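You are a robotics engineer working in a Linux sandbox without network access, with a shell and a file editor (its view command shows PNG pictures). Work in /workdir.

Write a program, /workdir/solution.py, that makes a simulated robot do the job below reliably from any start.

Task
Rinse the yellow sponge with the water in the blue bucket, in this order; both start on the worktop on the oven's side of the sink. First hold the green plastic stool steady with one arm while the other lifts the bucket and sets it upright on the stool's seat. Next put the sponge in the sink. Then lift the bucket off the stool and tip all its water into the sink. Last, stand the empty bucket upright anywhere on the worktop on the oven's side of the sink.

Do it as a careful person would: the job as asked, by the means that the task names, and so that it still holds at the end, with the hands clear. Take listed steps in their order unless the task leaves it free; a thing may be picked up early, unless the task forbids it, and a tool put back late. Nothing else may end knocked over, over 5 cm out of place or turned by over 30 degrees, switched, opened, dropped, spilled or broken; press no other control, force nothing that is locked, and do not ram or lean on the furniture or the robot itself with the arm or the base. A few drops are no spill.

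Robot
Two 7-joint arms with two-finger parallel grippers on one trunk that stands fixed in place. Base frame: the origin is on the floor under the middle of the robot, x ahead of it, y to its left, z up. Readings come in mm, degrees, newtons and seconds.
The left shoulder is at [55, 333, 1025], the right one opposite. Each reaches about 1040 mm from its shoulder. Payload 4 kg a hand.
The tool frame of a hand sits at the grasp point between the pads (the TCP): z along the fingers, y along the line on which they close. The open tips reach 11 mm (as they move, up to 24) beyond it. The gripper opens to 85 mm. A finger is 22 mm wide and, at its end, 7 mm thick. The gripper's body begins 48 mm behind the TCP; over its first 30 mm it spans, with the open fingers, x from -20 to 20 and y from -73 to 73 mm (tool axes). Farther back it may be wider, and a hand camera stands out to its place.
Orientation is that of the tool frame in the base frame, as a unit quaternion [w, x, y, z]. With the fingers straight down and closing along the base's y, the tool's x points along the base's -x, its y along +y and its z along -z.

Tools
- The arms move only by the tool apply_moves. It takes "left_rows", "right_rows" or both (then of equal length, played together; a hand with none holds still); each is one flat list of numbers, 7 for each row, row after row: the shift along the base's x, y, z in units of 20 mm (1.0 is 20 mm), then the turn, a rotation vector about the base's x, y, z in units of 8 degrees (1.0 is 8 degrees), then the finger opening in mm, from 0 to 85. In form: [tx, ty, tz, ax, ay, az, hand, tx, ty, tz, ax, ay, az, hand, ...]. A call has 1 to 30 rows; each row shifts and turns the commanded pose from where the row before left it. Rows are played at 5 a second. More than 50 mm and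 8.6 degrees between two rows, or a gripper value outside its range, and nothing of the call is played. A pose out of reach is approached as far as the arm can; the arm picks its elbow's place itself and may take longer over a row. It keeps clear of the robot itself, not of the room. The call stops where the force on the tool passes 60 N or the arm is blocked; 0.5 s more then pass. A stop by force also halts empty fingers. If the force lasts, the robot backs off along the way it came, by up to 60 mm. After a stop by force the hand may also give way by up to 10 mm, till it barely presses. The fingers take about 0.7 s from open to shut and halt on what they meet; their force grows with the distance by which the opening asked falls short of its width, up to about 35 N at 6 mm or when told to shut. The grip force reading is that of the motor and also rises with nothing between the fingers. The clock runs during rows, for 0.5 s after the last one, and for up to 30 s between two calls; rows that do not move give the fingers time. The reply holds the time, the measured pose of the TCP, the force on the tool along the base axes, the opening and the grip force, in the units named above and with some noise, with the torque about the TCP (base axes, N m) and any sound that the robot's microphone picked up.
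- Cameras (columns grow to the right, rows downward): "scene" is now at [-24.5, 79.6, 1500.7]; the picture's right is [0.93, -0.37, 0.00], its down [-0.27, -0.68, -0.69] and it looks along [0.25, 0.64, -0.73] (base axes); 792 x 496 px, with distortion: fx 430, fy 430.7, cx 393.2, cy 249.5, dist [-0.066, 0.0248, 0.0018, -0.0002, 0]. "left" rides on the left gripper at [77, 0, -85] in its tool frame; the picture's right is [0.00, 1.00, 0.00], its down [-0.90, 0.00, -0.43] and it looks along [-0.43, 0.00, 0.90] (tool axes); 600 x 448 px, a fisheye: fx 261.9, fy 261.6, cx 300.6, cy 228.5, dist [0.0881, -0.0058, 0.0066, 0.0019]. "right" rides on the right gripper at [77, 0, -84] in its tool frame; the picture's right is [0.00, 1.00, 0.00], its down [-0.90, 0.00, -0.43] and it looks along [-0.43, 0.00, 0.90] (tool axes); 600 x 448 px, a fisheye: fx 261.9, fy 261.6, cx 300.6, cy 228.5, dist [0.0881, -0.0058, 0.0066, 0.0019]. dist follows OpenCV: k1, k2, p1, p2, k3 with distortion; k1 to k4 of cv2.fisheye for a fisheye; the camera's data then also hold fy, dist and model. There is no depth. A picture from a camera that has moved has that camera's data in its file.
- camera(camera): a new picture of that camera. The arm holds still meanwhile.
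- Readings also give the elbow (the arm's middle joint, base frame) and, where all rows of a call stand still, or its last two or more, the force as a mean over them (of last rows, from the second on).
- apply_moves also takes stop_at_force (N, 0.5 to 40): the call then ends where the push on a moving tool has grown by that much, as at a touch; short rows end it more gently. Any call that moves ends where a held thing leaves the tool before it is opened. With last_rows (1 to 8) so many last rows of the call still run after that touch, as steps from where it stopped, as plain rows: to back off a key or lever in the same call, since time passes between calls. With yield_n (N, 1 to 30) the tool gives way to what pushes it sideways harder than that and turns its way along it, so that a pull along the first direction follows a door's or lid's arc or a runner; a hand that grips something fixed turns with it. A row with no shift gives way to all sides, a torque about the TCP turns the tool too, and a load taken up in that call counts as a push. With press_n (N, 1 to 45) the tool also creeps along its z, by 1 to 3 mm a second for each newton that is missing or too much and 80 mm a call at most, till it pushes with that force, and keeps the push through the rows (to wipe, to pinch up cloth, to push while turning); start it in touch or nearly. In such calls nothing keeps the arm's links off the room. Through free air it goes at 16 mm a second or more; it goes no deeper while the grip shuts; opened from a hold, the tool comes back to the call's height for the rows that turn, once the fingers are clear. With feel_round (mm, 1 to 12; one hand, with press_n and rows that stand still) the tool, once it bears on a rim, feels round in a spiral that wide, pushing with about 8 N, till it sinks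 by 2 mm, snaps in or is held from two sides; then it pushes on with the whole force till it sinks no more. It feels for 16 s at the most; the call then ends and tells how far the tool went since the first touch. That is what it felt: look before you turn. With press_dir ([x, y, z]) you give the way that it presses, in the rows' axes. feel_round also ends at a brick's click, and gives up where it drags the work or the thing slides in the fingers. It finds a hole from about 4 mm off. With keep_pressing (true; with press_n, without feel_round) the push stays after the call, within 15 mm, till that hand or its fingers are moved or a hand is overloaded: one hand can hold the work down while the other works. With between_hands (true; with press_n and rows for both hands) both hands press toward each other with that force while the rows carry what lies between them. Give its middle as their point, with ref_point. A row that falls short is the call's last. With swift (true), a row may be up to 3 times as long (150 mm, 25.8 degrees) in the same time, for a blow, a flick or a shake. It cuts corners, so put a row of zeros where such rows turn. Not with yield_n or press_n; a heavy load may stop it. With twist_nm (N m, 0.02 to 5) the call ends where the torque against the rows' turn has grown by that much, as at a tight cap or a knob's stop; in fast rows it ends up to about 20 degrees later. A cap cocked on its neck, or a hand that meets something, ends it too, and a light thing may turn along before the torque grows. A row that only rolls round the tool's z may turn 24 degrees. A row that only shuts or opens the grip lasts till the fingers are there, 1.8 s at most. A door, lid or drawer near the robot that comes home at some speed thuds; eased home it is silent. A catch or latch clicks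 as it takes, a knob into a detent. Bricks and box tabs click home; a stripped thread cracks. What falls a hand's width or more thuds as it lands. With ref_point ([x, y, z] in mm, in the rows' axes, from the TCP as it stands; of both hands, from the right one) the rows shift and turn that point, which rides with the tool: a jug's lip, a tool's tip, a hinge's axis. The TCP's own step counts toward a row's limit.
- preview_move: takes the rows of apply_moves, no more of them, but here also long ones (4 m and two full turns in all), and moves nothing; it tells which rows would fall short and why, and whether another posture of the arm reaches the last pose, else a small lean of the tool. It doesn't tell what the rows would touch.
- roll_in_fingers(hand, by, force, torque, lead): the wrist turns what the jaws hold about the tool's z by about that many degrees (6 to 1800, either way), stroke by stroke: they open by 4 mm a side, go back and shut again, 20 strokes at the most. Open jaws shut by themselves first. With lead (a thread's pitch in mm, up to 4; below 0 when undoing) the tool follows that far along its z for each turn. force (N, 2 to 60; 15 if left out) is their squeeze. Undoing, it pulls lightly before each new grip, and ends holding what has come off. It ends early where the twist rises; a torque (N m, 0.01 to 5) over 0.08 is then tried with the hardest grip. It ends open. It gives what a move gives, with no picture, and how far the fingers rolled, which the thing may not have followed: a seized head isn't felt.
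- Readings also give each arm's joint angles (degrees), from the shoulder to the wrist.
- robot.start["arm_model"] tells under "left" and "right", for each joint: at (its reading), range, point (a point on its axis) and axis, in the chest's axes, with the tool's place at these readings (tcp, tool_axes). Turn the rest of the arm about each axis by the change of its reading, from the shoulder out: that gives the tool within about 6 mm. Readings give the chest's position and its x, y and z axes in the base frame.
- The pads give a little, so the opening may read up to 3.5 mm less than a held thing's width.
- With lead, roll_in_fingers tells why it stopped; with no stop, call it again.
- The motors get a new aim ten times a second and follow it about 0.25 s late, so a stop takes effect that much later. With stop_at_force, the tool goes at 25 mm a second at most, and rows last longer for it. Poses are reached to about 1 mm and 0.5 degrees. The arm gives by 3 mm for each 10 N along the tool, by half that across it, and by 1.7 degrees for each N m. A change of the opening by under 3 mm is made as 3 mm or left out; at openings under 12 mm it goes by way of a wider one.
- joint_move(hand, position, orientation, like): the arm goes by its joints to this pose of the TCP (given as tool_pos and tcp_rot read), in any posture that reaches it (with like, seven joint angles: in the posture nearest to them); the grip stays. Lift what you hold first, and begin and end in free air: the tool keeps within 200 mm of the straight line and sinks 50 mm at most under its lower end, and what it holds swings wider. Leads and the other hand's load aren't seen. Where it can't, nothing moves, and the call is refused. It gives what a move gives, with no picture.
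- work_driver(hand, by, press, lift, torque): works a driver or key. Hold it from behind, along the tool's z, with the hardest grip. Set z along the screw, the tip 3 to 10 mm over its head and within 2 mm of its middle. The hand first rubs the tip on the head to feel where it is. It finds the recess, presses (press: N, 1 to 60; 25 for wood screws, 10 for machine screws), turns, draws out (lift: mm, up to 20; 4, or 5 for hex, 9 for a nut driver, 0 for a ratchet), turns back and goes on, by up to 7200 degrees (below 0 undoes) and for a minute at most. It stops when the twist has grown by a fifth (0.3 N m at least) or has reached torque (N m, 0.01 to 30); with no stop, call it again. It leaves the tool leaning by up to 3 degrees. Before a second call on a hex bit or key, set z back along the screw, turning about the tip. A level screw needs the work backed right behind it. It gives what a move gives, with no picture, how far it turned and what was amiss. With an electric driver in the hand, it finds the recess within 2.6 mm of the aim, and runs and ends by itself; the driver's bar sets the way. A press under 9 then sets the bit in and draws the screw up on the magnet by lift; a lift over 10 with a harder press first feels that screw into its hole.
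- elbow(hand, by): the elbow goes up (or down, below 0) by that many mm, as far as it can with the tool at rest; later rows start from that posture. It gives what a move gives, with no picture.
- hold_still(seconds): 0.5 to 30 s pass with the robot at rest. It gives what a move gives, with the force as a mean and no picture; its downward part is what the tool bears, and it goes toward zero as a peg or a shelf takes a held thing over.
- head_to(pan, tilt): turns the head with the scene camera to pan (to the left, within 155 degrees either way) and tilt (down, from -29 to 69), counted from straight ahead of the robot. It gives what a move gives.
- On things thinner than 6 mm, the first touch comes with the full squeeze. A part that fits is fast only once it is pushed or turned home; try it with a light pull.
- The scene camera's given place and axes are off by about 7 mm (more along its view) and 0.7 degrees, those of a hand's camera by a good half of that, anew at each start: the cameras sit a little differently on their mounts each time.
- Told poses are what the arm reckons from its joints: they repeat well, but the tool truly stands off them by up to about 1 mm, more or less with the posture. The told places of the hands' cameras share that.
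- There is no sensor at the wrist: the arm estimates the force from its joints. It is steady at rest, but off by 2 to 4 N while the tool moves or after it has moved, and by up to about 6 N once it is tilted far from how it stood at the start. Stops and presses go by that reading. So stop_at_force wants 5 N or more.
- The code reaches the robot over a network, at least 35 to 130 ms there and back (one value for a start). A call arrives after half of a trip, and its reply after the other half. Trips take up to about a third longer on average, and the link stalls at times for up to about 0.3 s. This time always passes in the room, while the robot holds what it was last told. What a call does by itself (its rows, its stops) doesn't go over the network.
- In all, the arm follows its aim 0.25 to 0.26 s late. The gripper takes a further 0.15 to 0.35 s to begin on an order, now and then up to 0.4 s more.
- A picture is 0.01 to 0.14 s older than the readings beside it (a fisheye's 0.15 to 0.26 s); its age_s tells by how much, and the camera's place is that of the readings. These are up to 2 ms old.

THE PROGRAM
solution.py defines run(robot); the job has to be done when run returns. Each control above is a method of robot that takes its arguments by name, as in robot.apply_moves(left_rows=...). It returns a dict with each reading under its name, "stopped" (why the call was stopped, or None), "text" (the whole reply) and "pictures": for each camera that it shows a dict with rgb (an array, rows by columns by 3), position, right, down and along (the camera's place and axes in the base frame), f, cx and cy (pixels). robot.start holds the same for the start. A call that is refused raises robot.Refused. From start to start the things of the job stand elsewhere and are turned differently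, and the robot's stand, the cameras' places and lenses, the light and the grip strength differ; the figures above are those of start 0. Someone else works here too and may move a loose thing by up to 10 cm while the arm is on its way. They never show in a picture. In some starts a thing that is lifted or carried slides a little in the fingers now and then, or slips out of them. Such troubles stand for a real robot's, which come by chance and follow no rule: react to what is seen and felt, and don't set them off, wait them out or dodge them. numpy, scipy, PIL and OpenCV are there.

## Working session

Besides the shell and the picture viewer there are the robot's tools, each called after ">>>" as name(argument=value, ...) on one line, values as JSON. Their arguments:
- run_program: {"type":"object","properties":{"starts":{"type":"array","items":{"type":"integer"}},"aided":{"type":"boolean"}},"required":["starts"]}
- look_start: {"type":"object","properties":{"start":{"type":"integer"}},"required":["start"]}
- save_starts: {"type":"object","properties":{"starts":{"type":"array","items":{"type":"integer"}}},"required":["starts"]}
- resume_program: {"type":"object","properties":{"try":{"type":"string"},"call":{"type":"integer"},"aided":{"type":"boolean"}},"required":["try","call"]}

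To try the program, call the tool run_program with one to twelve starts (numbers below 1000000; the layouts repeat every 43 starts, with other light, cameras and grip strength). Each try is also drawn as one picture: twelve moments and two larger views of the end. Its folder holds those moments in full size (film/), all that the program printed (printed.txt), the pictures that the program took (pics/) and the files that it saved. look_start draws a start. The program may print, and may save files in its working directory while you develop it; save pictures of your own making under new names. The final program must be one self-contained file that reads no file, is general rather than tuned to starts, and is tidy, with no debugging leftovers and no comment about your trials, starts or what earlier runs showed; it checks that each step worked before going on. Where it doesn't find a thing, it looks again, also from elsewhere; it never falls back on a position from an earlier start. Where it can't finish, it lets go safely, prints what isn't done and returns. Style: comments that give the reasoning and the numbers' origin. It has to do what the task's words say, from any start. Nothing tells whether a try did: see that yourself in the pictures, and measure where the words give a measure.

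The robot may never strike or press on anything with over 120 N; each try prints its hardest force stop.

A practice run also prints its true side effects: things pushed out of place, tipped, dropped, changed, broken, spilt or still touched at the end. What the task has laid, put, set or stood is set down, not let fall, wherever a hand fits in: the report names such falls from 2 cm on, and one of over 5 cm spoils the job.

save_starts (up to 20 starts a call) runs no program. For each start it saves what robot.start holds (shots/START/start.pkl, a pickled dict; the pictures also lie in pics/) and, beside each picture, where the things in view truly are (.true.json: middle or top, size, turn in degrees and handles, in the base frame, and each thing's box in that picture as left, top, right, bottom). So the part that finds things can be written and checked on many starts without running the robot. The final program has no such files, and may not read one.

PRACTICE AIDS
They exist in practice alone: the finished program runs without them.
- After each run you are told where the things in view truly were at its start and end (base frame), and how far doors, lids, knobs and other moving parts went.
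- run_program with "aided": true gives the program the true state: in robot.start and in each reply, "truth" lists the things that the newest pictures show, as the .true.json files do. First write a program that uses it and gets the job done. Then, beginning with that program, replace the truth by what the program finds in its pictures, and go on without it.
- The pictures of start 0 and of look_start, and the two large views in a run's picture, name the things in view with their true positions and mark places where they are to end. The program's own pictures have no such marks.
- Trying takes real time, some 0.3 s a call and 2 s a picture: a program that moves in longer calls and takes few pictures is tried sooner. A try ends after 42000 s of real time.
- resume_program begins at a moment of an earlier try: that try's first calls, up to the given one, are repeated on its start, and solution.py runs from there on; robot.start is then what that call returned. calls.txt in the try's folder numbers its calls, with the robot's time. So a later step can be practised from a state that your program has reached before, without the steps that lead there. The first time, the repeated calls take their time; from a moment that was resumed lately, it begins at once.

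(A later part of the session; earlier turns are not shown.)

```bash
cd /workdir && cat src/40_plans.py
```

```text
# ----------------------------------------------------------------------------
# Plans for the steps of the job.
# ----------------------------------------------------------------------------
def stack_poses(poses):
    """A list of (positions, axes), one for each stage, as two arrays with the stages on axis 1."""
    count = max(len(np.atleast_2d(p)) for p, _ in poses)
    return (np.stack([np.broadcast_to(p, (count, 3)) for p, _ in poses], 1),
            np.stack([np.broadcast_to(R, (count, 3, 3)) for _, R in poses], 1))


Chain = namedtuple("Chain", "score arm grip strokes joins")


def find_chains(scene, arm, grips, families, joins, good=28):
    """Ways to do a stroke of each family with one grip, best first.

    joins: the stage of each stroke at which it joins the carrying. The search ends early once
    a few chains score as good.
    """
    chains = []
    for grip in grips:
        for wrist_flip in (1, -1):
            found = [((), 0.0)]
            for k, family in enumerate(families):
                strokes = family(scene, arm, grip, wrist_flip)[:6]
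                found = [(chain + (s,), way + (sweep(chain[-1].q[joins[k - 1]], s.q[joins[k]]) if k else 0))
                         for chain, way in found for s in strokes]
                if not found:
                    break
            scored = [Chain(0.7 * min(s.score for s in chain) + 0.3 * np.mean([s.score for s in chain])
                            - 0.003 * way - grip.cost, arm, grip, chain, joins) for chain, way in found]
            chains += best_first(scored)[:3]
        if sum(chain.score > good for chain in chains) >= 4:
            break
    return best_first(chains)


def best_first(options):
    return sorted(options, key=lambda option: -option.score)


def nearest_arms(point):
    return sorted(ARMS.values(), key=lambda arm: length(arm.shoulder - point))


def carry_routes(scene, chain):
    """The routes from each stroke of the chain to the next, or None."""
    mover, routes = chain.grip.carrier(scene, chain.arm), []
    stops = [stroke.q[join] for stroke, join in zip(chain.strokes, chain.joins)]
    for start, goal in zip(stops, stops[1:]):
        routes.append(find_route(mover, start, goal))
        if routes[-1] is None:
            return None
    return routes


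def routed(scene, chains, alone=False):
    """Those of the chains that have routes, each with them. alone: the other arm will make way."""
    for chain in chains[:8]:
        routes = carry_routes(scene.with_arm(other_arm(chain.arm), None) if alone else scene, chain)
        if routes:
            yield chain, routes


def chain_space(scene, chain, routes):
    """Spheres round all the space that the arm and its load will take."""
    postures = [np.linspace(a, b, int(sweep(a, b) / 150) + 2) for route in routes for a, b in zip(route, route[1:])]
    return chain.grip.carrier(scene, chain.arm).swept(np.concatenate(postures + [s.q for s in chain.strokes]))


# --- Holding the stool -------------------------------------------------------
def leg_grips(scene, arm, to=None):
    """Strokes that take a leg between the jaws, one finger through the side of the stool.

    Given a Place, they go on to draw the stool there and to leave it.
    """
    stages = [(scene.stool, back) for back in (110, 50, 0)] + [(to, back) for back in (0, 50, 110) if to]

    def shape(x):
        leg = np.minimum(x[:, 0] * 8, 7.9).astype(int)
        face, side = rot_z(leg // 2 * np.pi / 2), leg % 2 * 2 - 1
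        height, pitch = between(x[:, 1], 265, 305), between(x[:, 2], 20, 62) * DEG
        half = leg_half_width(height)
        p = apply(face, vec(half - 10, side * (half - 24), height))
        R = axes_from(apply(face, vec(-np.cos(pitch), 0, -np.sin(pitch))), either(x[:, 3:4]) * UP)
        return (*stack_poses([(place.to_base(p - back * R[..., 2]), place.axes @ R) for place, back in stages]), 0.0)

    movers = [Mover(replace(scene, stool=place), arm, 85, near={"stool": 20} if back < 100 else {})
              for place, back in stages]
    return find_strokes(shape, 4, movers, samples=3000 * len(stages), rounds=4)


def seat_presses(scene, arm):
    """Strokes that put both shut fingertips on the seat's margin, clear of the bucket to come."""
    def shape(x):
        along = (x[:, 0] * 4 % 1 * 2 - 1) * (SEAT_HALF - 22)
        side = rot_z(scene.stool.yaw + np.floor(x[:, 0] * 4) * np.pi / 2)
        tip = scene.stool.origin + apply(side, vec(SEAT_HALF - 22, along, SEAT_Z + 5))
        heading, pitch = between(x[:, 1], -4, 4), between(x[:, 2], 20, 80) * DEG
        z = vec(np.cos(heading) * np.cos(pitch), np.sin(heading) * np.cos(pitch), -np.sin(pitch))
        R = axes_from(z, either(x[:, 3:4]) * UP)
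        p = tip - 20 * z
        return (*stack_poses([(p + 30 * UP - 15 * z, R), (p, R)]), 0.05 * (SEAT_HALF - np.abs(along)))

    mover = Mover(scene, arm, 0, near={"stool": 15})
    return find_strokes(shape, 4, [mover, mover], samples=20000, rounds=8)


# --- The bucket --------------------------------------------------------------
CARRY_TILT = 30 * DEG
CARRY_SAG = 6 * DEG         # what the jaws give under the hanging bucket: from 0 to 10 degrees
FAR_FOOT = np.array([2 - BASE_RADIUS, 0, 0])
FAR_LIP = np.array([-RIM_RADIUS, 0, BUCKET_HEIGHT])


class RimGrip:
    """A pinch on the bucket's wall, 30 mm under the rim.

    The bucket's frame has its origin in the middle of the base and x towards the pinch. Upright,
    a full bucket (13 N at 135 mm) would pry the jaws open. So it is rolled up on the far edge of
    its foot and carried tilted by CARRY_TILT, nearly as it hangs; the water runs only from 70
    degrees on. The hand may lean along the rim, and flip turns it by half a turn.
    """
    WALL = unit([-0.12, 0, -1])

    def __init__(self, lean, flip):
        # One way the camera comes down beside the rim; far the other way, less of the pads is on the wall.
        self.cost = np.interp(lean / DEG, [-18, 0, 45, 54], [4, 0, 5, 15])
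        self.point = vec(133.5, 0, 235 + max(lean / DEG - 33, 0) / 2)     # past 33 degrees the palm would meet the rim
        self.axes = axes_from(self.WALL, np.array([0.0, flip, 0])) @ rot_y(lean)
        self.level = apply(rot_y(CARRY_TILT), UP) @ self.axes

    def tool(self, point, at, heading, tilt, sag=0.0):
        """The tool pose that brings this point of the bucket to at; the bucket tilts by sag more than the tool."""
        return (at + apply(rot_z(heading) @ rot_y(-tilt - sag), self.point - point),
                rot_z(heading) @ rot_y(-tilt) @ self.axes)

    def load(self, spheres=BUCKET_SPHERES, sag=0.0):
        return np.c_[(spheres[:, :3] - self.point) @ rot_y(sag) @ self.axes, spheres[:, 3]]

    def poses(self, base, heading, sag=0.0, draw=0.0):
        """Over the rim, pinching, half rolled, rolled, lifted. draw: how far the foot slides towards the hand."""
        foot, slide = base + apply(rot_z(heading), FAR_FOOT), apply(rot_z(heading), vec(draw, 0, 0))
        p, R = self.tool(FAR_FOOT, foot, heading, 0.0)
        return stack_poses([(p - 85 * apply(rot_z(heading), self.WALL), R), (p, R),
                            self.tool(FAR_FOOT, foot + slide / 2, heading, CARRY_TILT / 2, sag / 2),
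                            self.tool(FAR_FOOT, foot + slide, heading, CARRY_TILT, sag),
                            self.tool(FAR_FOOT, foot + slide + (52 - sag / DEG) * UP, heading, CARRY_TILT, sag)])

    def movers(self, scene, arm):
        """Those that go with poses(); what the bucket stands on touches only its lower part."""
        bare = Mover(scene, arm, 60, without=["bucket"])
        rolling = Mover(scene, arm, 15, self.load(BUCKET_TOP), without=["bucket"])
        return [bare, Mover(scene, arm, 60, self.load(BUCKET_TOP), without=["bucket"]), rolling, rolling,
                self.carrier(scene, arm)]

    def standing(self, p, R):
        """Where the bucket stands upright if the tool is at this pose; the heading points at the pinch."""
        B = R @ inverse(self.axes)
        return Place(*(p - B @ self.point)[:2], np.arctan2(B[1, 0], B[0, 0]))

    def carrier(self, scene, arm):
        return Mover(scene, arm, 15, self.load(sag=CARRY_SAG), without=["bucket"], level=self.level)


RIM_GRIPS = [RimGrip(lean * DEG, flip) for lean in (0, 18, 33, 45, -18, 54) for flip in (1, -1)]


def rim_cost(from_bail):
    """The bare half of the rim holds best. The bail's grip lies within 17 degrees and its lugs at 90;
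    between them the jaws would take in the wire too, and let the bucket slide when that swings."""
    return np.interp(np.abs(wrap(from_bail)) / DEG, [20, 30, 68, 78, 102, 114, 128], [90, 35, 35, 70, 70, 10, 0])


def bucket_lifts(scene, arm, grip, wrist_flip):
    """Rolling takes the hand 150 mm outwards. Where reach or room is short, the foot is drawn in to make up for it."""
    def shape(x):
        heading, draw = x[:, 0] * 2 * np.pi, 180 * np.maximum(2 * x[:, 1] - 1, 0)
        return (*grip.poses(scene.bucket.origin + scene.bucket_z * UP, heading, draw=draw),
                rim_cost(heading - scene.bucket.yaw) + 0.08 * draw)

    return find_strokes(shape, 2, grip.movers(scene, arm), wrist_flip)


def seat_landings(scene, arm, grip, wrist_flip):
    """The bucket goes on the middle of the seat, or up to 70 mm off it where the robot is in the way."""
    def shape(x):
        heading = x[:, 0] * 2 * np.pi
        shift = apply(rot_z(x[:, 1] * 2 * np.pi), vec(70 * x[:, 2] ** 2, 0, 0))
        foot = shift + apply(rot_z(heading - scene.stool.yaw), FAR_FOOT)
        cost = 0.25 * length(shift) + 0.3 * np.maximum(np.abs(foot).max(1) - (SEAT_HALF - 40), 0)
        return (*grip.poses(scene.stool.to_base(shift) + SEAT_Z * UP, heading, CARRY_SAG), cost)

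    return find_strokes(shape, 3, grip.movers(scene, arm), wrist_flip, rounds=4)


def worktop_landings(scene, arm, grip, wrist_flip, towards=None):
    """On the bare stretch between the sink's flange and the things at the oven's end.

    The place is off the sponge, as near to the point towards as may be, and else well inside.
    """
    def shape(x):
        local = vec(between(x[:, 1], -495, -390), between(x[:, 2], -185, 40), WORKTOP_Z)
        spot = scene.kitchen.to_base(local)
        if towards is None:
            cost = 0.2 * (np.maximum(local[:, 0] + 420, 0) + np.maximum(-160 - local[:, 1], 0))
        else:
            cost = 0.15 * (length((spot - towards)[:, :2]) - length((scene.bucket.origin - towards)[:2]))
        if scene.sponge and scene.sponge_z == WORKTOP_Z:
            cost = cost + np.maximum(BASE_RADIUS + 90 - length((spot - scene.sponge.origin)[:, :2]), 0)
        return (*grip.poses(spot, x[:, 0] * 2 * np.pi, CARRY_SAG), cost)

    return find_strokes(shape, 3, grip.movers(scene, arm), wrist_flip)


# The pour, stage by stage: the tool's tilt, the part of it that the weight of the water takes
# back by prying the jaws, and the TCP's height that keeps the bucket 25 mm off the worktop.
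POUR_TILTS = np.array([30, 48, 64, 78, 92, 106]) * DEG
POUR_SAGS = np.array([0, 0, 8, 13, 11, 0]) * DEG
POUR_HEIGHTS = WORKTOP_Z + np.array([352, 360, 358, 350, 328, 310.0])
POUR_DRY = np.array([1, 0.5, 0, 0, 0, 0])     # how far a stage may hang back: no water runs yet
THROW = 35.0        # mm that the stream flies forward on its way down


def pours(scene, arm, grip, wrist_flip, onto=None):
    """Pours whose stream falls well inside the sink, and on the point onto if there is one.

    The lip stays over one point while the water runs; the bucket may swing round it to spare reach.
    """
    def shape(x):
        lip = scene.kitchen.to_base(vec(*((2 * x[:, 1:3] - 1) * (SINK_HALF - 45)).T, 0))[:, None]
        swing = between(x[:, 3:4], -80, 80) * DEG
        heading = x[:, :1] * 2 * np.pi + swing * np.linspace(-0.6, 0.4, len(POUR_TILTS))
        back = unit((arm.shoulder - lip) * [1, 1, 0]) * (200 * x[:, 4:5] * POUR_DRY)[..., None]
        p = grip.tool(FAR_LIP, lip + back, heading, POUR_TILTS - POUR_SAGS)[0]
        p[..., 2] = POUR_HEIGHTS
        forward = -rot_z(heading[:, POUR_DRY == 0])[..., 0]
        ends = scene.kitchen.to_local(np.stack([lip - 25 * forward, lip + (THROW + 60) * forward]))
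        inside = (SINK_HALF - np.abs(ends[..., :2])).min((0, 2, 3))
        cost = 0.1 * np.maximum(100 - inside, 0) + 2 * np.maximum(50 - inside, 0) + 3 * np.abs(swing[:, 0])
        if onto is not None:
            cost = cost + 0.2 * np.maximum(length((lip[:, 0] + THROW * forward[:, 1] - onto)[:, :2]) - 10, 0)
        return p, grip.tool(FAR_LIP, lip, heading, POUR_TILTS)[1], cost

    movers = [Mover(scene, arm, 15, np.concatenate([grip.load(), grip.load(sag=-1.6 * sag)]) if sag else grip.load(),
                    without=["bucket"]) for sag in POUR_SAGS]
    return find_strokes(shape, 5, movers, wrist_flip, samples=3000, rounds=5)


def stream_point(grip, pour):
    """Where the water of this pour meets the sink's floor."""
    B = pour.R[-1] @ inverse(grip.axes)
    point = pour.p[-1] + B @ (FAR_LIP - grip.point) + THROW * unit(B[:, 2] * [1, 1, 0])
    return vec(point[0], point[1], SINK_FLOOR_Z)


def stool_chains(scene, arm):
    return find_chains(scene, arm, RIM_GRIPS, [bucket_lifts, seat_landings], [-1, -1])


Hold = namedtuple("Hold", "score ease arm stroke pressing chain")


def stool_holds(scene):
    """Ways to hold the stool that leave the other arm a way to bring the bucket, best first.

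    A grip on a leg holds it in all directions, so it counts for more than a press on the seat.
    The ease is the worst score of any stroke.
    """
    holds, alone = [], scene.without_arms()
    for carrier in nearest_arms(scene.bucket.origin + WORKTOP_Z * UP):
        holder = other_arm(carrier)
        for chain in stool_chains(alone, carrier)[:6]:
            landing = chain.strokes[1]
            kept_free = replace(alone, bucket=chain.grip.standing(landing.p[1], landing.R[1]), bucket_z=SEAT_Z,
                                reserved=chain.grip.carrier(alone, carrier).swept(landing.q[1:]))
            for family, bonus in ((leg_grips, 25), (seat_presses, 0)):
                for stroke in family(kept_free, holder)[:2]:
                    if carry_routes(alone.with_arm(holder, stroke.q[-1]), chain):
                        score = min(stroke.score, 25) + bonus * min(stroke.room / 15, 1) + 0.5 * chain.score
                        ease = min(s.score for s in (stroke, *chain.strokes))
                        holds.append(Hold(score, ease, holder, stroke, family is seat_presses, chain))
                if holds and best_first(holds)[0].score > 55:
                    return best_first(holds)
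    return best_first(holds)


def either_arm(scene, point, search, enough=15):
    """The options of the arm nearer to the point, and of the other too if those are poor."""
    options = []
    for arm in nearest_arms(point):
        options = best_first(options + search(scene.with_arm(other_arm(arm), None), arm))
        if options and options[0].score > enough:
            break
    return options


def pour_chains(scene, onto=None):
    """Ways to lift the bucket, pour it and stand it on the worktop, best first."""
    families = [bucket_lifts, lambda *args: pours(*args, onto), worktop_landings]
    return either_arm(scene, (scene.bucket.origin + scene.kitchen.origin) / 2,
                      lambda alone, arm: find_chains(alone, arm, RIM_GRIPS, families, [-1, 0, -1], good=22))


# --- Making a cramped start workable -----------------------------------------
Move = namedtuple("Move", "score arm stroke")
STOOL_OUTLINE = np.concatenate([apply(rot_z(k * np.pi / 2), vec(1, np.linspace(-1, 1, 7), 0)) * leg_half_width(z)
                                + z * UP for k in range(4) for z in (20, 420)])


def stool_draws(scene, place):
    return either_arm(scene, scene.stool.origin, lambda alone, arm: [
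        Move(stroke.score, arm, stroke) for stroke in leg_grips(alone, arm, place)])


def roomier_stool_places(scene):
    """Places, nearest first, at which one arm reaches the stool well and the other can set the bucket on it."""
    alone = scene.without_arms()
    grips = [(arm, grip, flip) for arm in ARMS.values() for grip in RIM_GRIPS for flip in (1, -1)
             if any(lift.score > 10 for lift in bucket_lifts(alone, arm, grip, flip))]
    fixed = [alone.solids(ARMS["left"])[name] for name in ("robot", "counter", "kitchen")]
    for shift in np.concatenate([ring(radius, 0, 16) for radius in (90, 140, 190, 240)]):
        # It may stand right against the cupboards now, but has to draw clear of everything.
        if all(solid.distance(scene.stool.to_base(STOOL_OUTLINE) + share * shift).min() > 18 * share
               for solid in fixed for share in (0.3, 0.6, 1)):
            there = replace(alone, stool=Place(*(scene.stool.origin + shift)[:2], scene.stool.yaw))
            carrier = next((arm for arm, grip, flip in grips
                            if any(s.score > 25 for s in seat_landings(there, arm, grip, flip))), None)
            if carrier and any(s.room > 30 for s in seat_presses(there, other_arm(carrier))):
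                yield there.stool


def easing_draws(scene):
    """Draws of the stool after which it can be held and reached with ease."""
    for place in islice(roomier_stool_places(scene), 6):
        for draw in stool_draws(scene, place)[:1]:
            if draw.score > 10 and any(hold.ease > 10 for hold in stool_holds(replace(scene, stool=place))[:1]):
                yield draw


def bucket_relays(scene):
    """Ways to stand the bucket nearer to the farther arm, each with its routes."""
    arm, taker = nearest_arms(scene.bucket.origin)
    families = [bucket_lifts, lambda *args: worktop_landings(*args, taker.shoulder)]
    return routed(scene, find_chains(scene.without_arms(), arm, RIM_GRIPS, families, [-1, -1]), alone=True)


# --- The sponge --------------------------------------------------------------
TOOL_DOWN = np.diag([-1.0, 1.0, -1.0])


class SpongeGrip:
    """A grip across the sponge's width, the hand leaning towards one of its ends.

    inset: how far from the middle, towards that end, the fingers take it. The lowest edge of
    the fingertips, which reach 21 mm past the TCP and are 22 mm wide, comes 27 mm under its top.
    """
    OPENING = 80

    def __init__(self, size, lean, inset):
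        self.size, self.cost = np.array(size), 6 * lean ** 2 + 0.15 * abs(inset)
        self.squeeze = 0.68 * size[1]       # squashed by a third, it pushes back with 8 N
        self.axes = TOOL_DOWN @ rot_y(lean)
        self.point = vec(inset, 0, size[2] - 27 + 21 * np.cos(lean) + 11 * abs(np.sin(lean)))

    def tool(self, base, heading, tilt):
        """The tool pose for the sponge on base; a tilt stands it on the edge of one end."""
        S = rot_z(heading) @ rot_y(tilt)
        raised = base + 0.47 * self.size[0] * np.abs(np.sin(tilt))[..., None] * UP
        return raised + apply(S, self.point), S @ self.axes

    def carrier(self, scene, arm):
        inside = lattice((-1, 0, 1), (-1, 1), (-1, 1)) * (self.size / 2 - 16) + self.size[2] / 2 * UP
        return Mover(scene, arm, 50, with_radius((inside - self.point) @ self.axes, 20))


def sponge_grips(size):
    return [SpongeGrip(size, lean * DEG, share * size[0]) for lean, share in
            ((0, 0), (22, 0), (-22, 0), (38, 0), (22, 0.2), (-22, -0.2), (40, 0.2), (54, 0.1), (66, 0.2))]


def sponge_picks(scene, arm, grip, wrist_flip):
    """The light sponge turns into line between the jaws, so these may come a little askew."""
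    def shape(x):
        skew = 15 * DEG * (2 * x[:, 1] - 1) ** 3
        along = scene.sponge.yaw + (x[:, 0] < 0.5) * np.pi
        p, R = grip.tool(scene.sponge.origin + WORKTOP_Z * UP, along, 0 * along)
        R = rot_z(skew) @ R
        return (*stack_poses([(p + 60 * UP - 30 * R[..., 2], R), (p, R), (p + 70 * UP, R)]), 60 * np.abs(skew))

    free, close = Mover(scene, arm, grip.OPENING), Mover(scene, arm, grip.OPENING, near={"counter": 22})
    return [s for s in find_strokes(shape, 2, [free, close, free], wrist_flip, samples=900) if s.room > 12]


def sponge_landings(scene, arm, grip, wrist_flip, aim):
    """Strokes that lay the sponge on the sink's floor, close to aim."""
    def shape(x):
        base = scene.kitchen.to_base(vec(*((2 * x[:, :2] - 1) * (SINK_HALF - 65)).T, SINK_FLOOR_Z))
        tilt = 22 * DEG * (2 * x[:, 3] - 1) ** 3
        p, R = grip.tool(base, x[:, 2] * 2 * np.pi, tilt)
        rise = (WORKTOP_Z - SINK_FLOOR_Z + 45) * UP - 100 * x[:, 4:5] * R[..., 2] * [1, 1, 0]
        cost = 0.15 * np.maximum(length(base - aim) - 10, 0) + 30 * np.abs(tilt)
        return (*stack_poses([(p + rise, R), (p + rise / 2, R), (p, R)]), cost)

    free = grip.carrier(scene, arm)
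    close = Mover(scene, arm, grip.OPENING, near={"counter": 12})
    return find_strokes(shape, 5, [free, free, close], wrist_flip, samples=3000, rounds=4)


def sponge_chains(scene, aim):
    families = [sponge_picks, lambda *args: sponge_landings(*args, aim)]
    return either_arm(scene, (scene.sponge.origin + aim) / 2,
                      lambda alone, arm: find_chains(alone, arm, sponge_grips(scene.sponge_size), families, [-1, 0]))


DRAG_OPENING = 30


def sponge_drags(scene):
    """Ways to draw the sponge with the fingertips from the wall or from the edge of reach.

    Two fingertips keep it from turning. They dent it by 10 mm on its trailing half: pressed on the
    leading half, it would roll over.
    """
    half, top = np.array(scene.sponge_size[:2]) / 2, (WORKTOP_Z + scene.sponge_size[2]) * UP

    def search(alone, arm):
        def shape(x):
            goal = scene.kitchen.to_base(vec(between(x[:, 0], -560, -350), between(x[:, 1], -150, 150), 0))
            pull, trail = goal - scene.sponge.origin, between(x[:, 2:3], 12, 25)
            heading, pitch = between(x[:, 3], -4, 4), between(x[:, 4], 20, 80) * DEG
            z = vec(np.cos(heading) * np.cos(pitch), np.sin(heading) * np.cos(pitch), -np.sin(pitch))
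            R = axes_from(z, either(x[:, 5:6]) * UP)
            touch = scene.sponge.origin - trail * unit(pull)
            tips = scene.sponge.to_local(np.stack([touch + 18 * R[..., 1], touch - 18 * R[..., 1]]))
            margin = (half - np.abs(tips[..., :2])).min((0, 2))
            cost = (0.03 * length(pull) + 0.3 * np.maximum(90 - length(pull), 0) + 2 * np.maximum(13 - margin, 0)
                    + 0.08 * np.maximum(length(goal + top - arm.shoulder) - 620, 0) - 0.2 * trail[:, 0] - 6 * pitch)
            # The tips reach 22 mm past the TCP, and their lower edge lies 11 mm off the middle.
            p = touch + top - 22 * z + 11 * axes_from(z, UP)[..., 0]
            return (*stack_poses([(p + 45 * UP, R), (p - 10 * UP, R),
                                  (p + pull - 10 * UP, R), (p + pull + 60 * UP, R)]), cost)

        mover = Mover(alone, arm, DRAG_OPENING, near={"counter": 22})
        return [Move(s.score, arm, s) for s in find_strokes(shape, 6, [mover] * 4, samples=15000, rounds=5)]

    return either_arm(scene, scene.sponge.origin, search)


# --- Looking, and making way -------------------------------------------------
CAMERA_PLACE = np.array([77.0, 0, -85])     # in the tool frame


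def viewpoints(scene, arm, name, target):
    """Postures in which the hand's camera looks down on a thing, the best first.

    The part of its picture that is free of fingers lies about 13 degrees off the tool's z; from
    270 mm on, the bucket's rim fits into it.
    """
    others = [solid for key, solid in scene.solids(arm).items() if key != name]

    def shape(x):
        heading, elevation = x[:, 0] * 2 * np.pi, between(x[:, 1], 25, 88) * DEG
        out = vec(np.cos(heading) * np.cos(elevation), np.sin(heading) * np.cos(elevation), np.sin(elevation))
        R = axes_from(-out, UP) @ rot_z(x[:, 2] * 2 * np.pi) @ rot_y(between(x[:, 4], 8, 18) * DEG)
        sight = out * between(x[:, 3:4], 270, 480)
        line = target + np.array([0.4, 0.6, 0.8])[:, None, None] * sight
        hidden = np.maximum(70 - np.min([solid.distance(line) for solid in others], (0, 1)), 0)
        cost = 25 * (np.pi / 2 - elevation) + 0.4 * hidden + 8 * x[:, 3]
        return (target + sight - apply(R, CAMERA_PLACE))[:, None], R[:, None], cost

    strokes = find_strokes(shape, 5, [Mover(scene, arm, 85)], samples=6000, rounds=2, plenty=55)
    return [s.q[0] for s in sorted(strokes, key=lambda s: 0.005 * sweep(s.q[0], scene.q[arm.name]) - s.score)]


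def resting_postures(scene, arm):
    """Postures with plenty of room all round, those nearest to the present one first."""
    now, mover = scene.q[arm.name], Mover(scene, arm, scene.opening[arm.name])
    spread = RANDOM.uniform(0.1, 1.5, (4000, 1)) * [1, 0.6, 0.6, 0.6, 0.3, 0.6, 0.2]
    q = np.clip(now + RANDOM.normal(size=spread.shape) * spread, Q_LOW + 15 * DEG, Q_HIGH - 15 * DEG)
    score = np.minimum(mover.room(q), 70) - 0.008 * sweep(q, now)
    return list(q[unlike(q, score, 6)])
```

```bash
cd /workdir && cat src/70_job.py; cat dbg.py build.sh
```

```text
# ----------------------------------------------------------------------------
# The job. Every step begins by looking, so that it can be tried again from
# whatever state a hitch has left.
# ----------------------------------------------------------------------------
def best_of(options, what):
    """The first of the options, which come best first."""
    for option in options:
        return option
    raise Hitch(f"no way was found to {what}")


class Job:
    TRIES = 5
    GUARD = 14      # N: well over the 6 N by which the force estimate may stray
    NUDGE = 25      # mm by which a stroke may be shifted without planning anew; it has up to 40 of room

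    def __init__(self, robot):
        self.body = Body(robot)
        self.scene, self.eyes = self.body.scene, Eyes(self.body)
        self.ways_out = {}      # for an arm at a thing: its stroke, the stages that lead away, the opening
        self.carried = None     # the arm and the grip that hold the bucket
        self.doubted = {}       # the measured places of things that the last look did not bear out
        self.stool_home = None  # where the stool stood, if it had to be drawn aside
        self.relayed = self.poured = False

    def work(self):
        steps = [("find the sink", self.eyes.survey),
                 ("set the bucket on the held stool", self.bucket_to_stool),
                 ("put the sponge in the sink", self.sponge_to_sink),
                 ("tip the water into the sink and stand the bucket on the worktop", self.empty_bucket),
                 ("leave the stool where it stood", self.stool_back)]
        for index, (_, step) in enumerate(steps):
            if not self.persist(step):
                print("Not done: " + "; ".join(text for text, _ in steps[index:]) + ".")
                return
        print("Done.")

    def persist(self, step):
        """Try a step till it works, with the hands free after each try; tells whether it did."""
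        for _ in range(self.TRIES):
            try:
                step()
                return True
            except (Hitch, self.body.robot.Refused) as hitch:
                print(f"Hitch: {hitch}.")
            try:
                self.let_go()
            except (Hitch, self.body.robot.Refused) as hitch:
                print(f"Letting go is not safe: {hitch}.")
                break
        return False

    # --- Going to things and leaving them ---
    def approach(self, arm, stroke, name, opening, overseen=False):
        """Go to the start of a stroke and look again; gives the stroke fitted to where the thing is now.

        overseen: this hand would see the thing only edge on, so the other one looks from above.
        """
        if other_arm(arm) not in self.ways_out:
            self.body.make_way(other_arm(arm), Mover(self.scene, arm, 85).swept(stroke.q))
        self.body.grip(arm, opening)
        if not self.body.travel_empty(arm, stroke.q[0]):
            raise Hitch(f"no route leads to the {name}")
        view = overseen and self.eyes.look_closely(name, self.eyes.targets(name)[0], [other_arm(arm)])
        before, now = getattr(self.scene, name), self.eyes.recheck(name, view or self.eyes.take(arm.name))
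        fitted = now and stroke._replace(p=now.to_base(before.to_local(stroke.p)),
                                         R=rot_z(now.yaw - before.yaw) @ stroke.R)
        if now and length(fitted.p[1] - stroke.p[1]) < self.NUDGE and abs(now.yaw - before.yaw) < 12 * DEG:
            if name != "stool":     # two looks at the stool differ by about as much as either is off
                stroke = fitted
                self.body.reach(arm, stroke, 0)
        elif name not in self.doubted or self.doubted[name].gap(before) > 15:
            # Two measurements that agree count for more than this partial view.
            self.doubted[name] = before
            if now and now.gap(before) < 150:
                self.scene.put(name, now, self.scene.height(name))
            raise Hitch(f"the {name} does not show where it was")
        self.ways_out[arm] = stroke, [0], opening
        return stroke

    def withdraw(self, arm):
        stroke, stages, opening = self.ways_out.pop(arm)
        self.body.grip(arm, opening)
        for stage in stages:
            self.body.reach(arm, stroke, stage)
        self.body.grip(arm, 85)

    def let_go(self):
        """Stand the bucket down if it is still in the hand, then take both hands away."""
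        if self.carried and self.holds_bucket():
            self.stand_bucket_somewhere()
        for arm in list(self.ways_out)[::-1]:
            self.withdraw(arm)
        for arm in ARMS.values():
            self.body.grip(arm, 85)

    # --- The bucket ---
    def holds_bucket(self):
        """The pinched wall reads 6 mm or more. If it has gone, it is taken to stand where it was let fall."""
        arm, grip = self.carried
        self.body.weight(arm)
        if self.body.width(arm) > 2.5:
            return True
        p, R = self.body.pose(arm)
        self.carried, self.scene.bucket = None, grip.standing(p, R)
        self.ways_out[arm] = Stroke(0, 0, [self.scene.q[arm.name]], [p + 30 * UP], [R]), [], 85
        return False

    def lift_bucket(self, chain):
        arm, body = chain.arm, self.body
        stroke = self.approach(arm, chain.strokes[0], "bucket", 60)
        if not body.reach(arm, stroke, 1, guard=self.GUARD):
            raise Hitch("the fingers met the bucket's rim")
        if not 2.5 < body.grip(arm, 0) < 30:        # wall alone 6 to 14 mm, with the bail's wire up to 25
            raise Hitch("the jaws are not on the bucket's wall")
        del self.ways_out[arm]
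        self.carried = arm, chain.grip
        free = all(body.reach(arm, stroke, stage) for stage in (2, 3, 4))
        if not (self.holds_bucket() and free):
            raise Hitch("the bucket did not come up")

    def set_bucket_down(self, stroke, z, route=None):
        """Put the far edge of its foot down and roll it upright, by feel: it may have slid in the jaws."""
        (arm, grip), body = self.carried, self.body
        if not body.travel(grip.carrier(self.scene, arm), stroke.q[-1], route):
            raise Hitch("no route leads to the bucket's place")
        if not self.holds_bucket():
            raise Hitch("the bucket slipped out")
        body.reach(arm, stroke, 3, -12 * UP, guard=7)
        extra = np.clip(body.pose(arm)[0][2] - stroke.p[3][2], 0, 35)
        for stage, share in ((2, 2), (1, 1)):       # having slid, it also hangs steeper and needs a higher arc
            while not body.reach(arm, stroke, stage, share * extra * UP, guard=18):
                extra += 6
                if extra > 70:
                    raise Hitch("the bucket jams as it is rolled upright")
        for _ in range(5):      # till the hand sinks no more: then the whole foot bears
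            height = body.pose(arm)[0][2]
            if body.reach(arm, stroke, 1, -8 * UP, guard=self.GUARD) or height - body.pose(arm)[0][2] < 3:
                break
        self.carried = None
        self.scene.put("bucket", grip.standing(*body.pose(arm)), z)
        self.ways_out[arm] = stroke, [0], 60
        self.withdraw(arm)

    def stand_bucket_somewhere(self):
        """On the worktop if the arm can get there as it holds the bucket, else on the stool."""
        arm, grip = self.carried
        now = self.scene.q[arm.name]
        for family, z in ((worktop_landings, WORKTOP_Z), (seat_landings, SEAT_Z)):
            for stroke in sorted(family(self.scene, arm, grip, np.sign(now[5])),
                                 key=lambda stroke: 0.01 * sweep(stroke.q[-1], now) - stroke.score)[:4]:
                route = find_route(grip.carrier(self.scene, arm), now, stroke.q[-1])
                if route:
                    return self.set_bucket_down(stroke, z, route)
        raise Hitch("no place for the bucket is within reach")

    def confirm_bucket(self, z, where):
        self.eyes.measure("bucket")
        if self.scene.bucket_z != z:
            raise Hitch(f"the bucket does not stand on the {where}")

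    # --- First: hold the stool, and set the bucket on it ---
    def take_leg(self, arm, stroke):
        stroke = self.approach(arm, stroke, "stool", 85)
        if not (self.body.reach(arm, stroke, 2, guard=self.GUARD) and 35 < self.body.grip(arm, 0) < 62):
            raise Hitch("the jaws are not on the stool's leg")      # which is 51 mm wide there

    def hold_stool(self, hold):
        arm, body = hold.arm, self.body
        if not hold.pressing:
            return self.take_leg(arm, hold.stroke)
        stroke = self.approach(arm, hold.stroke, "stool", 0, overseen=True)
        if body.reach(arm, stroke, -1, guard=8) and body.reach(arm, stroke, -1, -20 * UP, guard=8):
            raise Hitch("the fingertips did not meet the seat")
        body.rows(arm, np.zeros((10, 6)), press_n=12, press_dir=[0, 0, -1], keep_pressing=True)
        if body.weight(arm) > -6:
            raise Hitch("the fingertips do not bear on the seat")

    def draw_stool(self, draw):
        """It slides at 2 N. Wherever it stops, the fingers leave the leg straight back."""
        arm, stroke = draw.arm, draw.stroke
        self.stool_home = self.stool_home or self.scene.stool
        self.take_leg(arm, stroke)
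        self.body.reach(arm, stroke, 3, guard=self.GUARD)
        p, R = self.body.pose(arm)
        left_over = p - stroke.p[3]
        self.scene.stool = Place(*(self.scene.stool.origin + p - stroke.p[2])[:2], self.scene.stool.yaw)
        self.ways_out[arm] = stroke._replace(p=stroke.p + left_over), [5], 85
        self.withdraw(arm)
        self.eyes.measure("stool")

    def relay_bucket(self):
        self.relayed = True
        self.eyes.measure("sponge")     # so as not to stand the bucket on it
        chain, routes = best_of(bucket_relays(self.scene), "bring the bucket within the other arm's reach")
        self.body.make_way(other_arm(chain.arm), chain_space(self.scene, chain, routes))
        self.lift_bucket(chain)
        self.set_bucket_down(chain.strokes[1], WORKTOP_Z, routes[0])
        self.confirm_bucket(WORKTOP_Z, "worktop")

    def workable_hold(self):
        """The best way to hold the stool. Only if there is no safe one, the stool or the bucket is moved first."""
        for attempt in range(4):
            holds = stool_holds(self.scene)
            if attempt == 3 or (holds and holds[0].ease > 0):
                break
            draw = next(easing_draws(self.scene), None)
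            if draw:
                self.draw_stool(draw)
            elif holds or self.relayed:
                break
            else:
                self.relay_bucket()
        return best_of(holds, "hold the stool and bring the bucket")

    def bucket_to_stool(self):
        self.eyes.measure("bucket")
        if self.scene.bucket_z == SEAT_Z:
            return
        self.eyes.measure("stool")
        hold = self.workable_hold()
        self.hold_stool(hold)
        chain, routes = next(routed(self.scene, [hold.chain]), None) or best_of(
            routed(self.scene, stool_chains(self.scene, hold.chain.arm)), "bring the bucket")
        self.lift_bucket(chain)
        self.set_bucket_down(chain.strokes[1], SEAT_Z, routes[0])
        self.withdraw(hold.arm)
        self.confirm_bucket(SEAT_Z, "stool")

    # --- Next: the sponge ---
    def drag_sponge(self):
        drag = best_of(sponge_drags(self.scene), "reach the sponge")
        arm, body = drag.arm, self.body
        stroke = self.approach(arm, drag.stroke, "sponge", DRAG_OPENING)
        if not body.reach(arm, stroke, 1, guard=self.GUARD):        # the dent takes 5 N
            raise Hitch("the fingertips met something firmer than the sponge")
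        self.ways_out[arm] = stroke, [3], DRAG_OPENING
        body.reach(arm, stroke, 2, (body.pose(arm)[0][2] - stroke.p[1][2]) * UP, guard=20)
        self.scene.sponge = Place(*(self.scene.sponge.origin + stroke.p[2] - stroke.p[1])[:2], self.scene.sponge.yaw)
        self.withdraw(arm)
        self.eyes.measure("sponge")

    def sponge_to_sink(self):
        scene, body = self.scene, self.body
        self.eyes.measure("sponge")
        if scene.sponge_z == SINK_FLOOR_Z:
            return
        pour = best_of(pour_chains(scene), "pour")
        aim = stream_point(pour.grip, pour.strokes[1])
        for drags in range(4):
            chains = sponge_chains(scene, aim)
            if (chains and chains[0].score > 5) or drags == 3:
                break
            self.drag_sponge()
        chain, routes = best_of(routed(scene, chains, alone=True), "carry the sponge")
        arm, grip, landing = chain.arm, chain.grip, chain.strokes[1]
        body.make_way(other_arm(arm), chain_space(scene, chain, routes))
        pick = self.approach(arm, chain.strokes[0], "sponge", grip.OPENING)
        if not body.reach(arm, pick, 1, guard=self.GUARD):
            raise Hitch("the fingers met the sponge's top")
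        body.grip(arm, grip.squeeze)
        in_hand = self.eyes.sponge_share(arm)
        body.reach(arm, pick, 2)
        # Left lying, it would shrink to a third in the hand's picture.
        if self.eyes.sponge_share(arm) <= 0.5 * in_hand:
            raise Hitch("the sponge did not come up")
        self.ways_out[arm] = pick, [], grip.OPENING
        if not body.travel(grip.carrier(scene, arm), landing.q[0], routes[0]):
            body.reach(arm, pick, 1, guard=8)
            raise Hitch("no route leads to the sink")
        self.ways_out[arm] = landing, [1, 0], grip.OPENING
        if body.reach(arm, landing, 1, guard=self.GUARD):
            body.reach(arm, landing, 2, -3 * UP, guard=7)
        self.withdraw(arm)
        scene.put("sponge", Place(*landing.p[2][:2]), SINK_FLOOR_Z)
        self.eyes.measure("sponge")
        if scene.sponge_z != SINK_FLOOR_Z:
            raise Hitch("the sponge is not in the sink")

    # --- Then: tip the water over it, and stand the bucket on the worktop ---
    def pour(self, stroke, route):
        """Tip stage by stage, waiting at each till the bucket gets no lighter."""
        (arm, grip), body = self.carried, self.body
        if not body.travel(grip.carrier(self.scene, arm), stroke.q[0], route):
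            raise Hitch("no route leads to the sink")
        if not self.holds_bucket():
            raise Hitch("the bucket slipped out")
        for stage in range(1, len(stroke.q)):
            body.follow(arm, stroke.q[stage - 1:stage + 1])
            weights = [np.inf, body.weight(arm)]
            while POUR_DRY[stage] == 0 and weights[-2] - weights[-1] > 0.15 and len(weights) < 20:
                weights.append(body.weight(arm, 1.5))
        tipped = body.is_at(arm, stroke.p[-1], stroke.R[-1])
        body.follow(arm, stroke.q[::-1])
        if not (self.holds_bucket() and tipped and body.weight(arm) < 8):       # empty it weighs 4 N
            raise Hitch("the bucket was not emptied")
        self.poured = True

    def empty_bucket(self):
        scene = self.scene
        self.eyes.measure("bucket")
        if not (self.poured and scene.bucket_z == WORKTOP_Z):
            chain, routes = best_of(routed(scene, pour_chains(scene, scene.sponge.origin), alone=True), "pour")
            self.body.make_way(other_arm(chain.arm), chain_space(scene, chain, routes))
            self.lift_bucket(chain)
            self.pour(chain.strokes[1], routes[0])
            self.set_bucket_down(chain.strokes[2], WORKTOP_Z, routes[1])
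            self.confirm_bucket(WORKTOP_Z, "worktop")

    def stool_back(self):
        """If it was drawn aside. With the errors of two looks, 25 mm and 12 degrees stay inside 50 and 30."""
        scene, home = self.scene, self.stool_home
        if home is None:
            return
        self.eyes.measure("stool")
        for attempt in range(4):
            askew = wrap(home.yaw - scene.stool.yaw, np.pi / 2)
            if scene.stool.gap(home) < 25 and abs(askew) < 12 * DEG:
                return
            if attempt == 3:
                raise Hitch("the stool is not back in its place")
            # Aim 8 mm further from the cupboards, which it may have touched.
            aim = Place(*(home.origin - 8 * scene.kitchen.axes[:, 1])[:2], scene.stool.yaw + askew)
            self.draw_stool(best_of(stool_draws(scene, aim), "put the stool back"))


def run(robot):
    Job(robot).work()


# ---- practice-only logging ----
import time as _time, builtins as _b
_file = open("log.txt", "w", buffering=1)
def print(*a):
    _b.print(*a, file=_file)
    if isinstance(a[0], str) and a[0].startswith(("Hitch", "Done", "Not done", "Letting")): _b.print(*a)
_T = {}
def _truth(body):
    T = {t["name"]: t for t in body.readings.get("truth") or []}
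    _T.update(T); return T
def _fmt(a): return np.round(np.asarray(a, float)).astype(int).tolist()
def _log(body, tag, arm=None):
    r = body.readings; T = _truth(body)
    s = "%6.1f #%d %s" % (r["clock"], getattr(body, "_n", 0), tag)
    if arm: s += " F %s w %.1f q %s" % (r[arm.name + "_ft_force"], r[arm.name + "_width"], _fmt(body.scene.q[arm.name] / DEG))
    if "bucket" in T: s += " | b %s y%d t%d" % (_fmt(T["bucket"]["centre"]), T["bucket"]["yaw"] - 90, T["bucket"]["tilt"])
    if "plastic stool" in T: s += " st %s %d" % (_fmt(T["plastic stool"]["centre"][:2]), T["plastic stool"]["yaw"])
    if "sponge" in T: s += " sp %s" % _fmt(T["sponge"]["centre"])
    print(s)
def _wrap(owner, name, after):
    f = getattr(owner, name) if not isinstance(owner, dict) else owner[name]
    def g(*a, **k):
        t = _time.process_time(); out = f(*a, **k); after(out, _time.process_time() - t, *a, **k); return out
    owner.__setitem__(name, g) if isinstance(owner, dict) else setattr(owner, name, g)
_call = Body.call
def _dbg_call(self, control, **a):
    self._n = getattr(self, "_n", 0) + 1
    try: r = _call(self, control, **a)
    except Exception as e:
        self._n -= 1; print("      REFUSED", control, str(e)[:150]); raise
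    _truth(self)
    odd = [l for l in r["text"].split("\n") if any(w in l for w in ("sound", "hear", "thud", "short", "left the"))]
    if (r["stopped"] and "stop_at_force" not in a) or odd: print("      #%d %s STOPPED %s %s" % (self._n, control, r["stopped"], odd))
    return r
Body.call = _dbg_call
def _err(name, place):
    t = _T.get({"stool": "plastic stool"}.get(name, name))
    if place is None: return "None"
    s = "%s y%d" % (_fmt(place.origin[:2]), place.yaw / DEG)
    if t:
        s += " err %s" % _fmt(place.origin[:2] - t["centre"][:2])
        if name == "bucket": s += " %d" % (wrap(place.yaw - (t["yaw"] - 90) * DEG) / DEG)
        if name == "stool": s += " %d" % (wrap(place.yaw - t["yaw"] * DEG, np.pi / 2) / DEG)
    return s
def _kit(e):
    k = e.scene.kitchen; t = _T.get("sink bowl inside")
    print("   kitchen", _fmt(k.origin[:2]), round(k.yaw / DEG, 1), t and ("err", _fmt(k.origin[:2] - t["top"][:2])))
_wrap(Eyes, "survey", lambda o, t, e: (_kit(e), print("   bucket", _err("bucket", e.scene.bucket), "stool", _err("stool", e.scene.stool))))
_wrap(Eyes, "sharpen_kitchen", lambda o, t, e, v: _kit(e))
_fs = find_standing
_fits = []
def find_standing(*a):
    global _last
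    _last = f = _fs(*a); _fits.append(f); return f
def _lastfit():
    s = " ".join("[h%d seen %d stray %.2f firm %d]" % (f.shape.height, *f[1:4]) for f in _fits if f); _fits.clear(); return s
_wrap(Eyes, "sight", lambda o, t, e, n, v: print("   #%d sight" % getattr(e.body, "_n", 0), n, "hand" if v[-1].on_hand else "head", o, _err(n, getattr(e.scene, n)) if o else _err(n, _last and _last.place), e.scene.height(n), _lastfit()))
_wrap(Eyes, "recheck", lambda o, t, e, n, a: print("   #%d recheck" % e.body._n, n, _err(n, o), _lastfit()))
_wrap(Eyes, "measure", lambda o, t, e, n: _log(e.body, "measured %s %s" % (n, _err(n, getattr(e.scene, n)))))
_wrap(Eyes, "sponge_share", lambda o, t, e, a: _log(e.body, "yellow %.3f" % o, a))
_wrap(globals(), "likeliest_heading", lambda o, t, e: print("   heading %d lead %.1f" % (o[0] / DEG, o[1])))
def _chain(c): return "%s sc %d rooms %s scores %s grip %s" % (c.arm.name, c.score, _fmt([s.room for s in c.strokes]), _fmt([s.score for s in c.strokes]), RIM_GRIPS.index(c.grip) if c.grip in RIM_GRIPS else (round(np.arcsin(-(TOOL_DOWN @ c.grip.axes)[2, 0]) / DEG), _fmt(c.grip.point)))
_wrap(globals(), "stool_holds", lambda o, t, *a: print("   PLAN hold %.0fs" % t, o and (o[0].arm.name, "press" if o[0].pressing else "leg", round(o[0].stroke.room), "ease %d" % o[0].ease, _chain(o[0].chain))))
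_wrap(globals(), "stool_draws", lambda o, t, sc, pl: print("   PLAN draw %.0fs" % t, _fmt(pl.origin - sc.stool.origin), o and (o[0].arm.name, round(o[0].stroke.room))))
_wrap(globals(), "pour_chains", lambda o, t, *a: print("   PLAN pour %.0fs" % t, o and _chain(o[0])))
_wrap(globals(), "sponge_chains", lambda o, t, *a: print("   PLAN sponge %.0fs" % t, o and _chain(o[0])))
_wrap(globals(), "sponge_drags", lambda o, t, *a: print("   PLAN drag %.0fs" % t, o and (o[0].arm.name, round(o[0].stroke.room), _fmt(o[0].stroke.p[2] - o[0].stroke.p[1]))))
_wrap(globals(), "find_route", lambda o, t, *a, **k: o is None and print("   no route %.0fs" % t))
_wrap(Body, "reach", lambda o, t, b, arm, s, k, shift=0.0, **kw: _log(b, " reach %d %s %s off %s" % (k, kw.get("guard", ""), "free" if o else "TOUCH", _fmt(b.pose(arm)[0] - s.p[k])), arm))
_wrap(Body, "follow", lambda o, t, b, arm, path: (not o or len(path) == 2 and isinstance(path, np.ndarray)) and _log(b, " follow %s" % ("ok" if o else "STRAYED want %s" % _fmt(path[-1] / DEG)), arm))
_wrap(Body, "weight", lambda o, t, b, arm, *a: _log(b, " weight %.1f" % o, arm))
_grip = Body.grip
def _dbg_grip(self, arm, opening):
    new = opening != self.scene.opening[arm.name]; w = _grip(self, arm, opening)
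    if new and opening < 60: _log(self, " grip %d" % opening, arm)
    return w
Body.grip = _dbg_grip
for _n in ("hold_stool", "lift_bucket", "set_bucket_down", "pour", "drag_sponge", "let_go", "draw_stool", "relay_bucket"):
    _wrap(Job, _n, lambda o, t, j, *a, _n=_n: _log(j.body, "== " + _n))

_is_at = Body.is_at
def _dbg_is_at(self, arm, p, R):
    ok = _is_at(self, arm, p, R)
    if not ok:
        P, Q = self.pose(arm)
        _log(self, " NOT AT off %s %.1f deg T %s stopped %s | %s" % (_fmt(P - p), Rotation.from_matrix(Q @ R.T).magnitude() / DEG, self.readings[arm.name + "_torque"], self.readings["stopped"], self.readings["text"].split("\n")[0][:300]), arm)
    return ok
Body.is_at = _dbg_is_at
#!/bin/bash
cd /workdir
if [ "$1" = final ]; then cat src/*.py > solution.py; else cat src/*.py dbg.py > solution.py; fi
python3 -c "import ast;ast.parse(open('solution.py').read())" && wc -l solution.py
```

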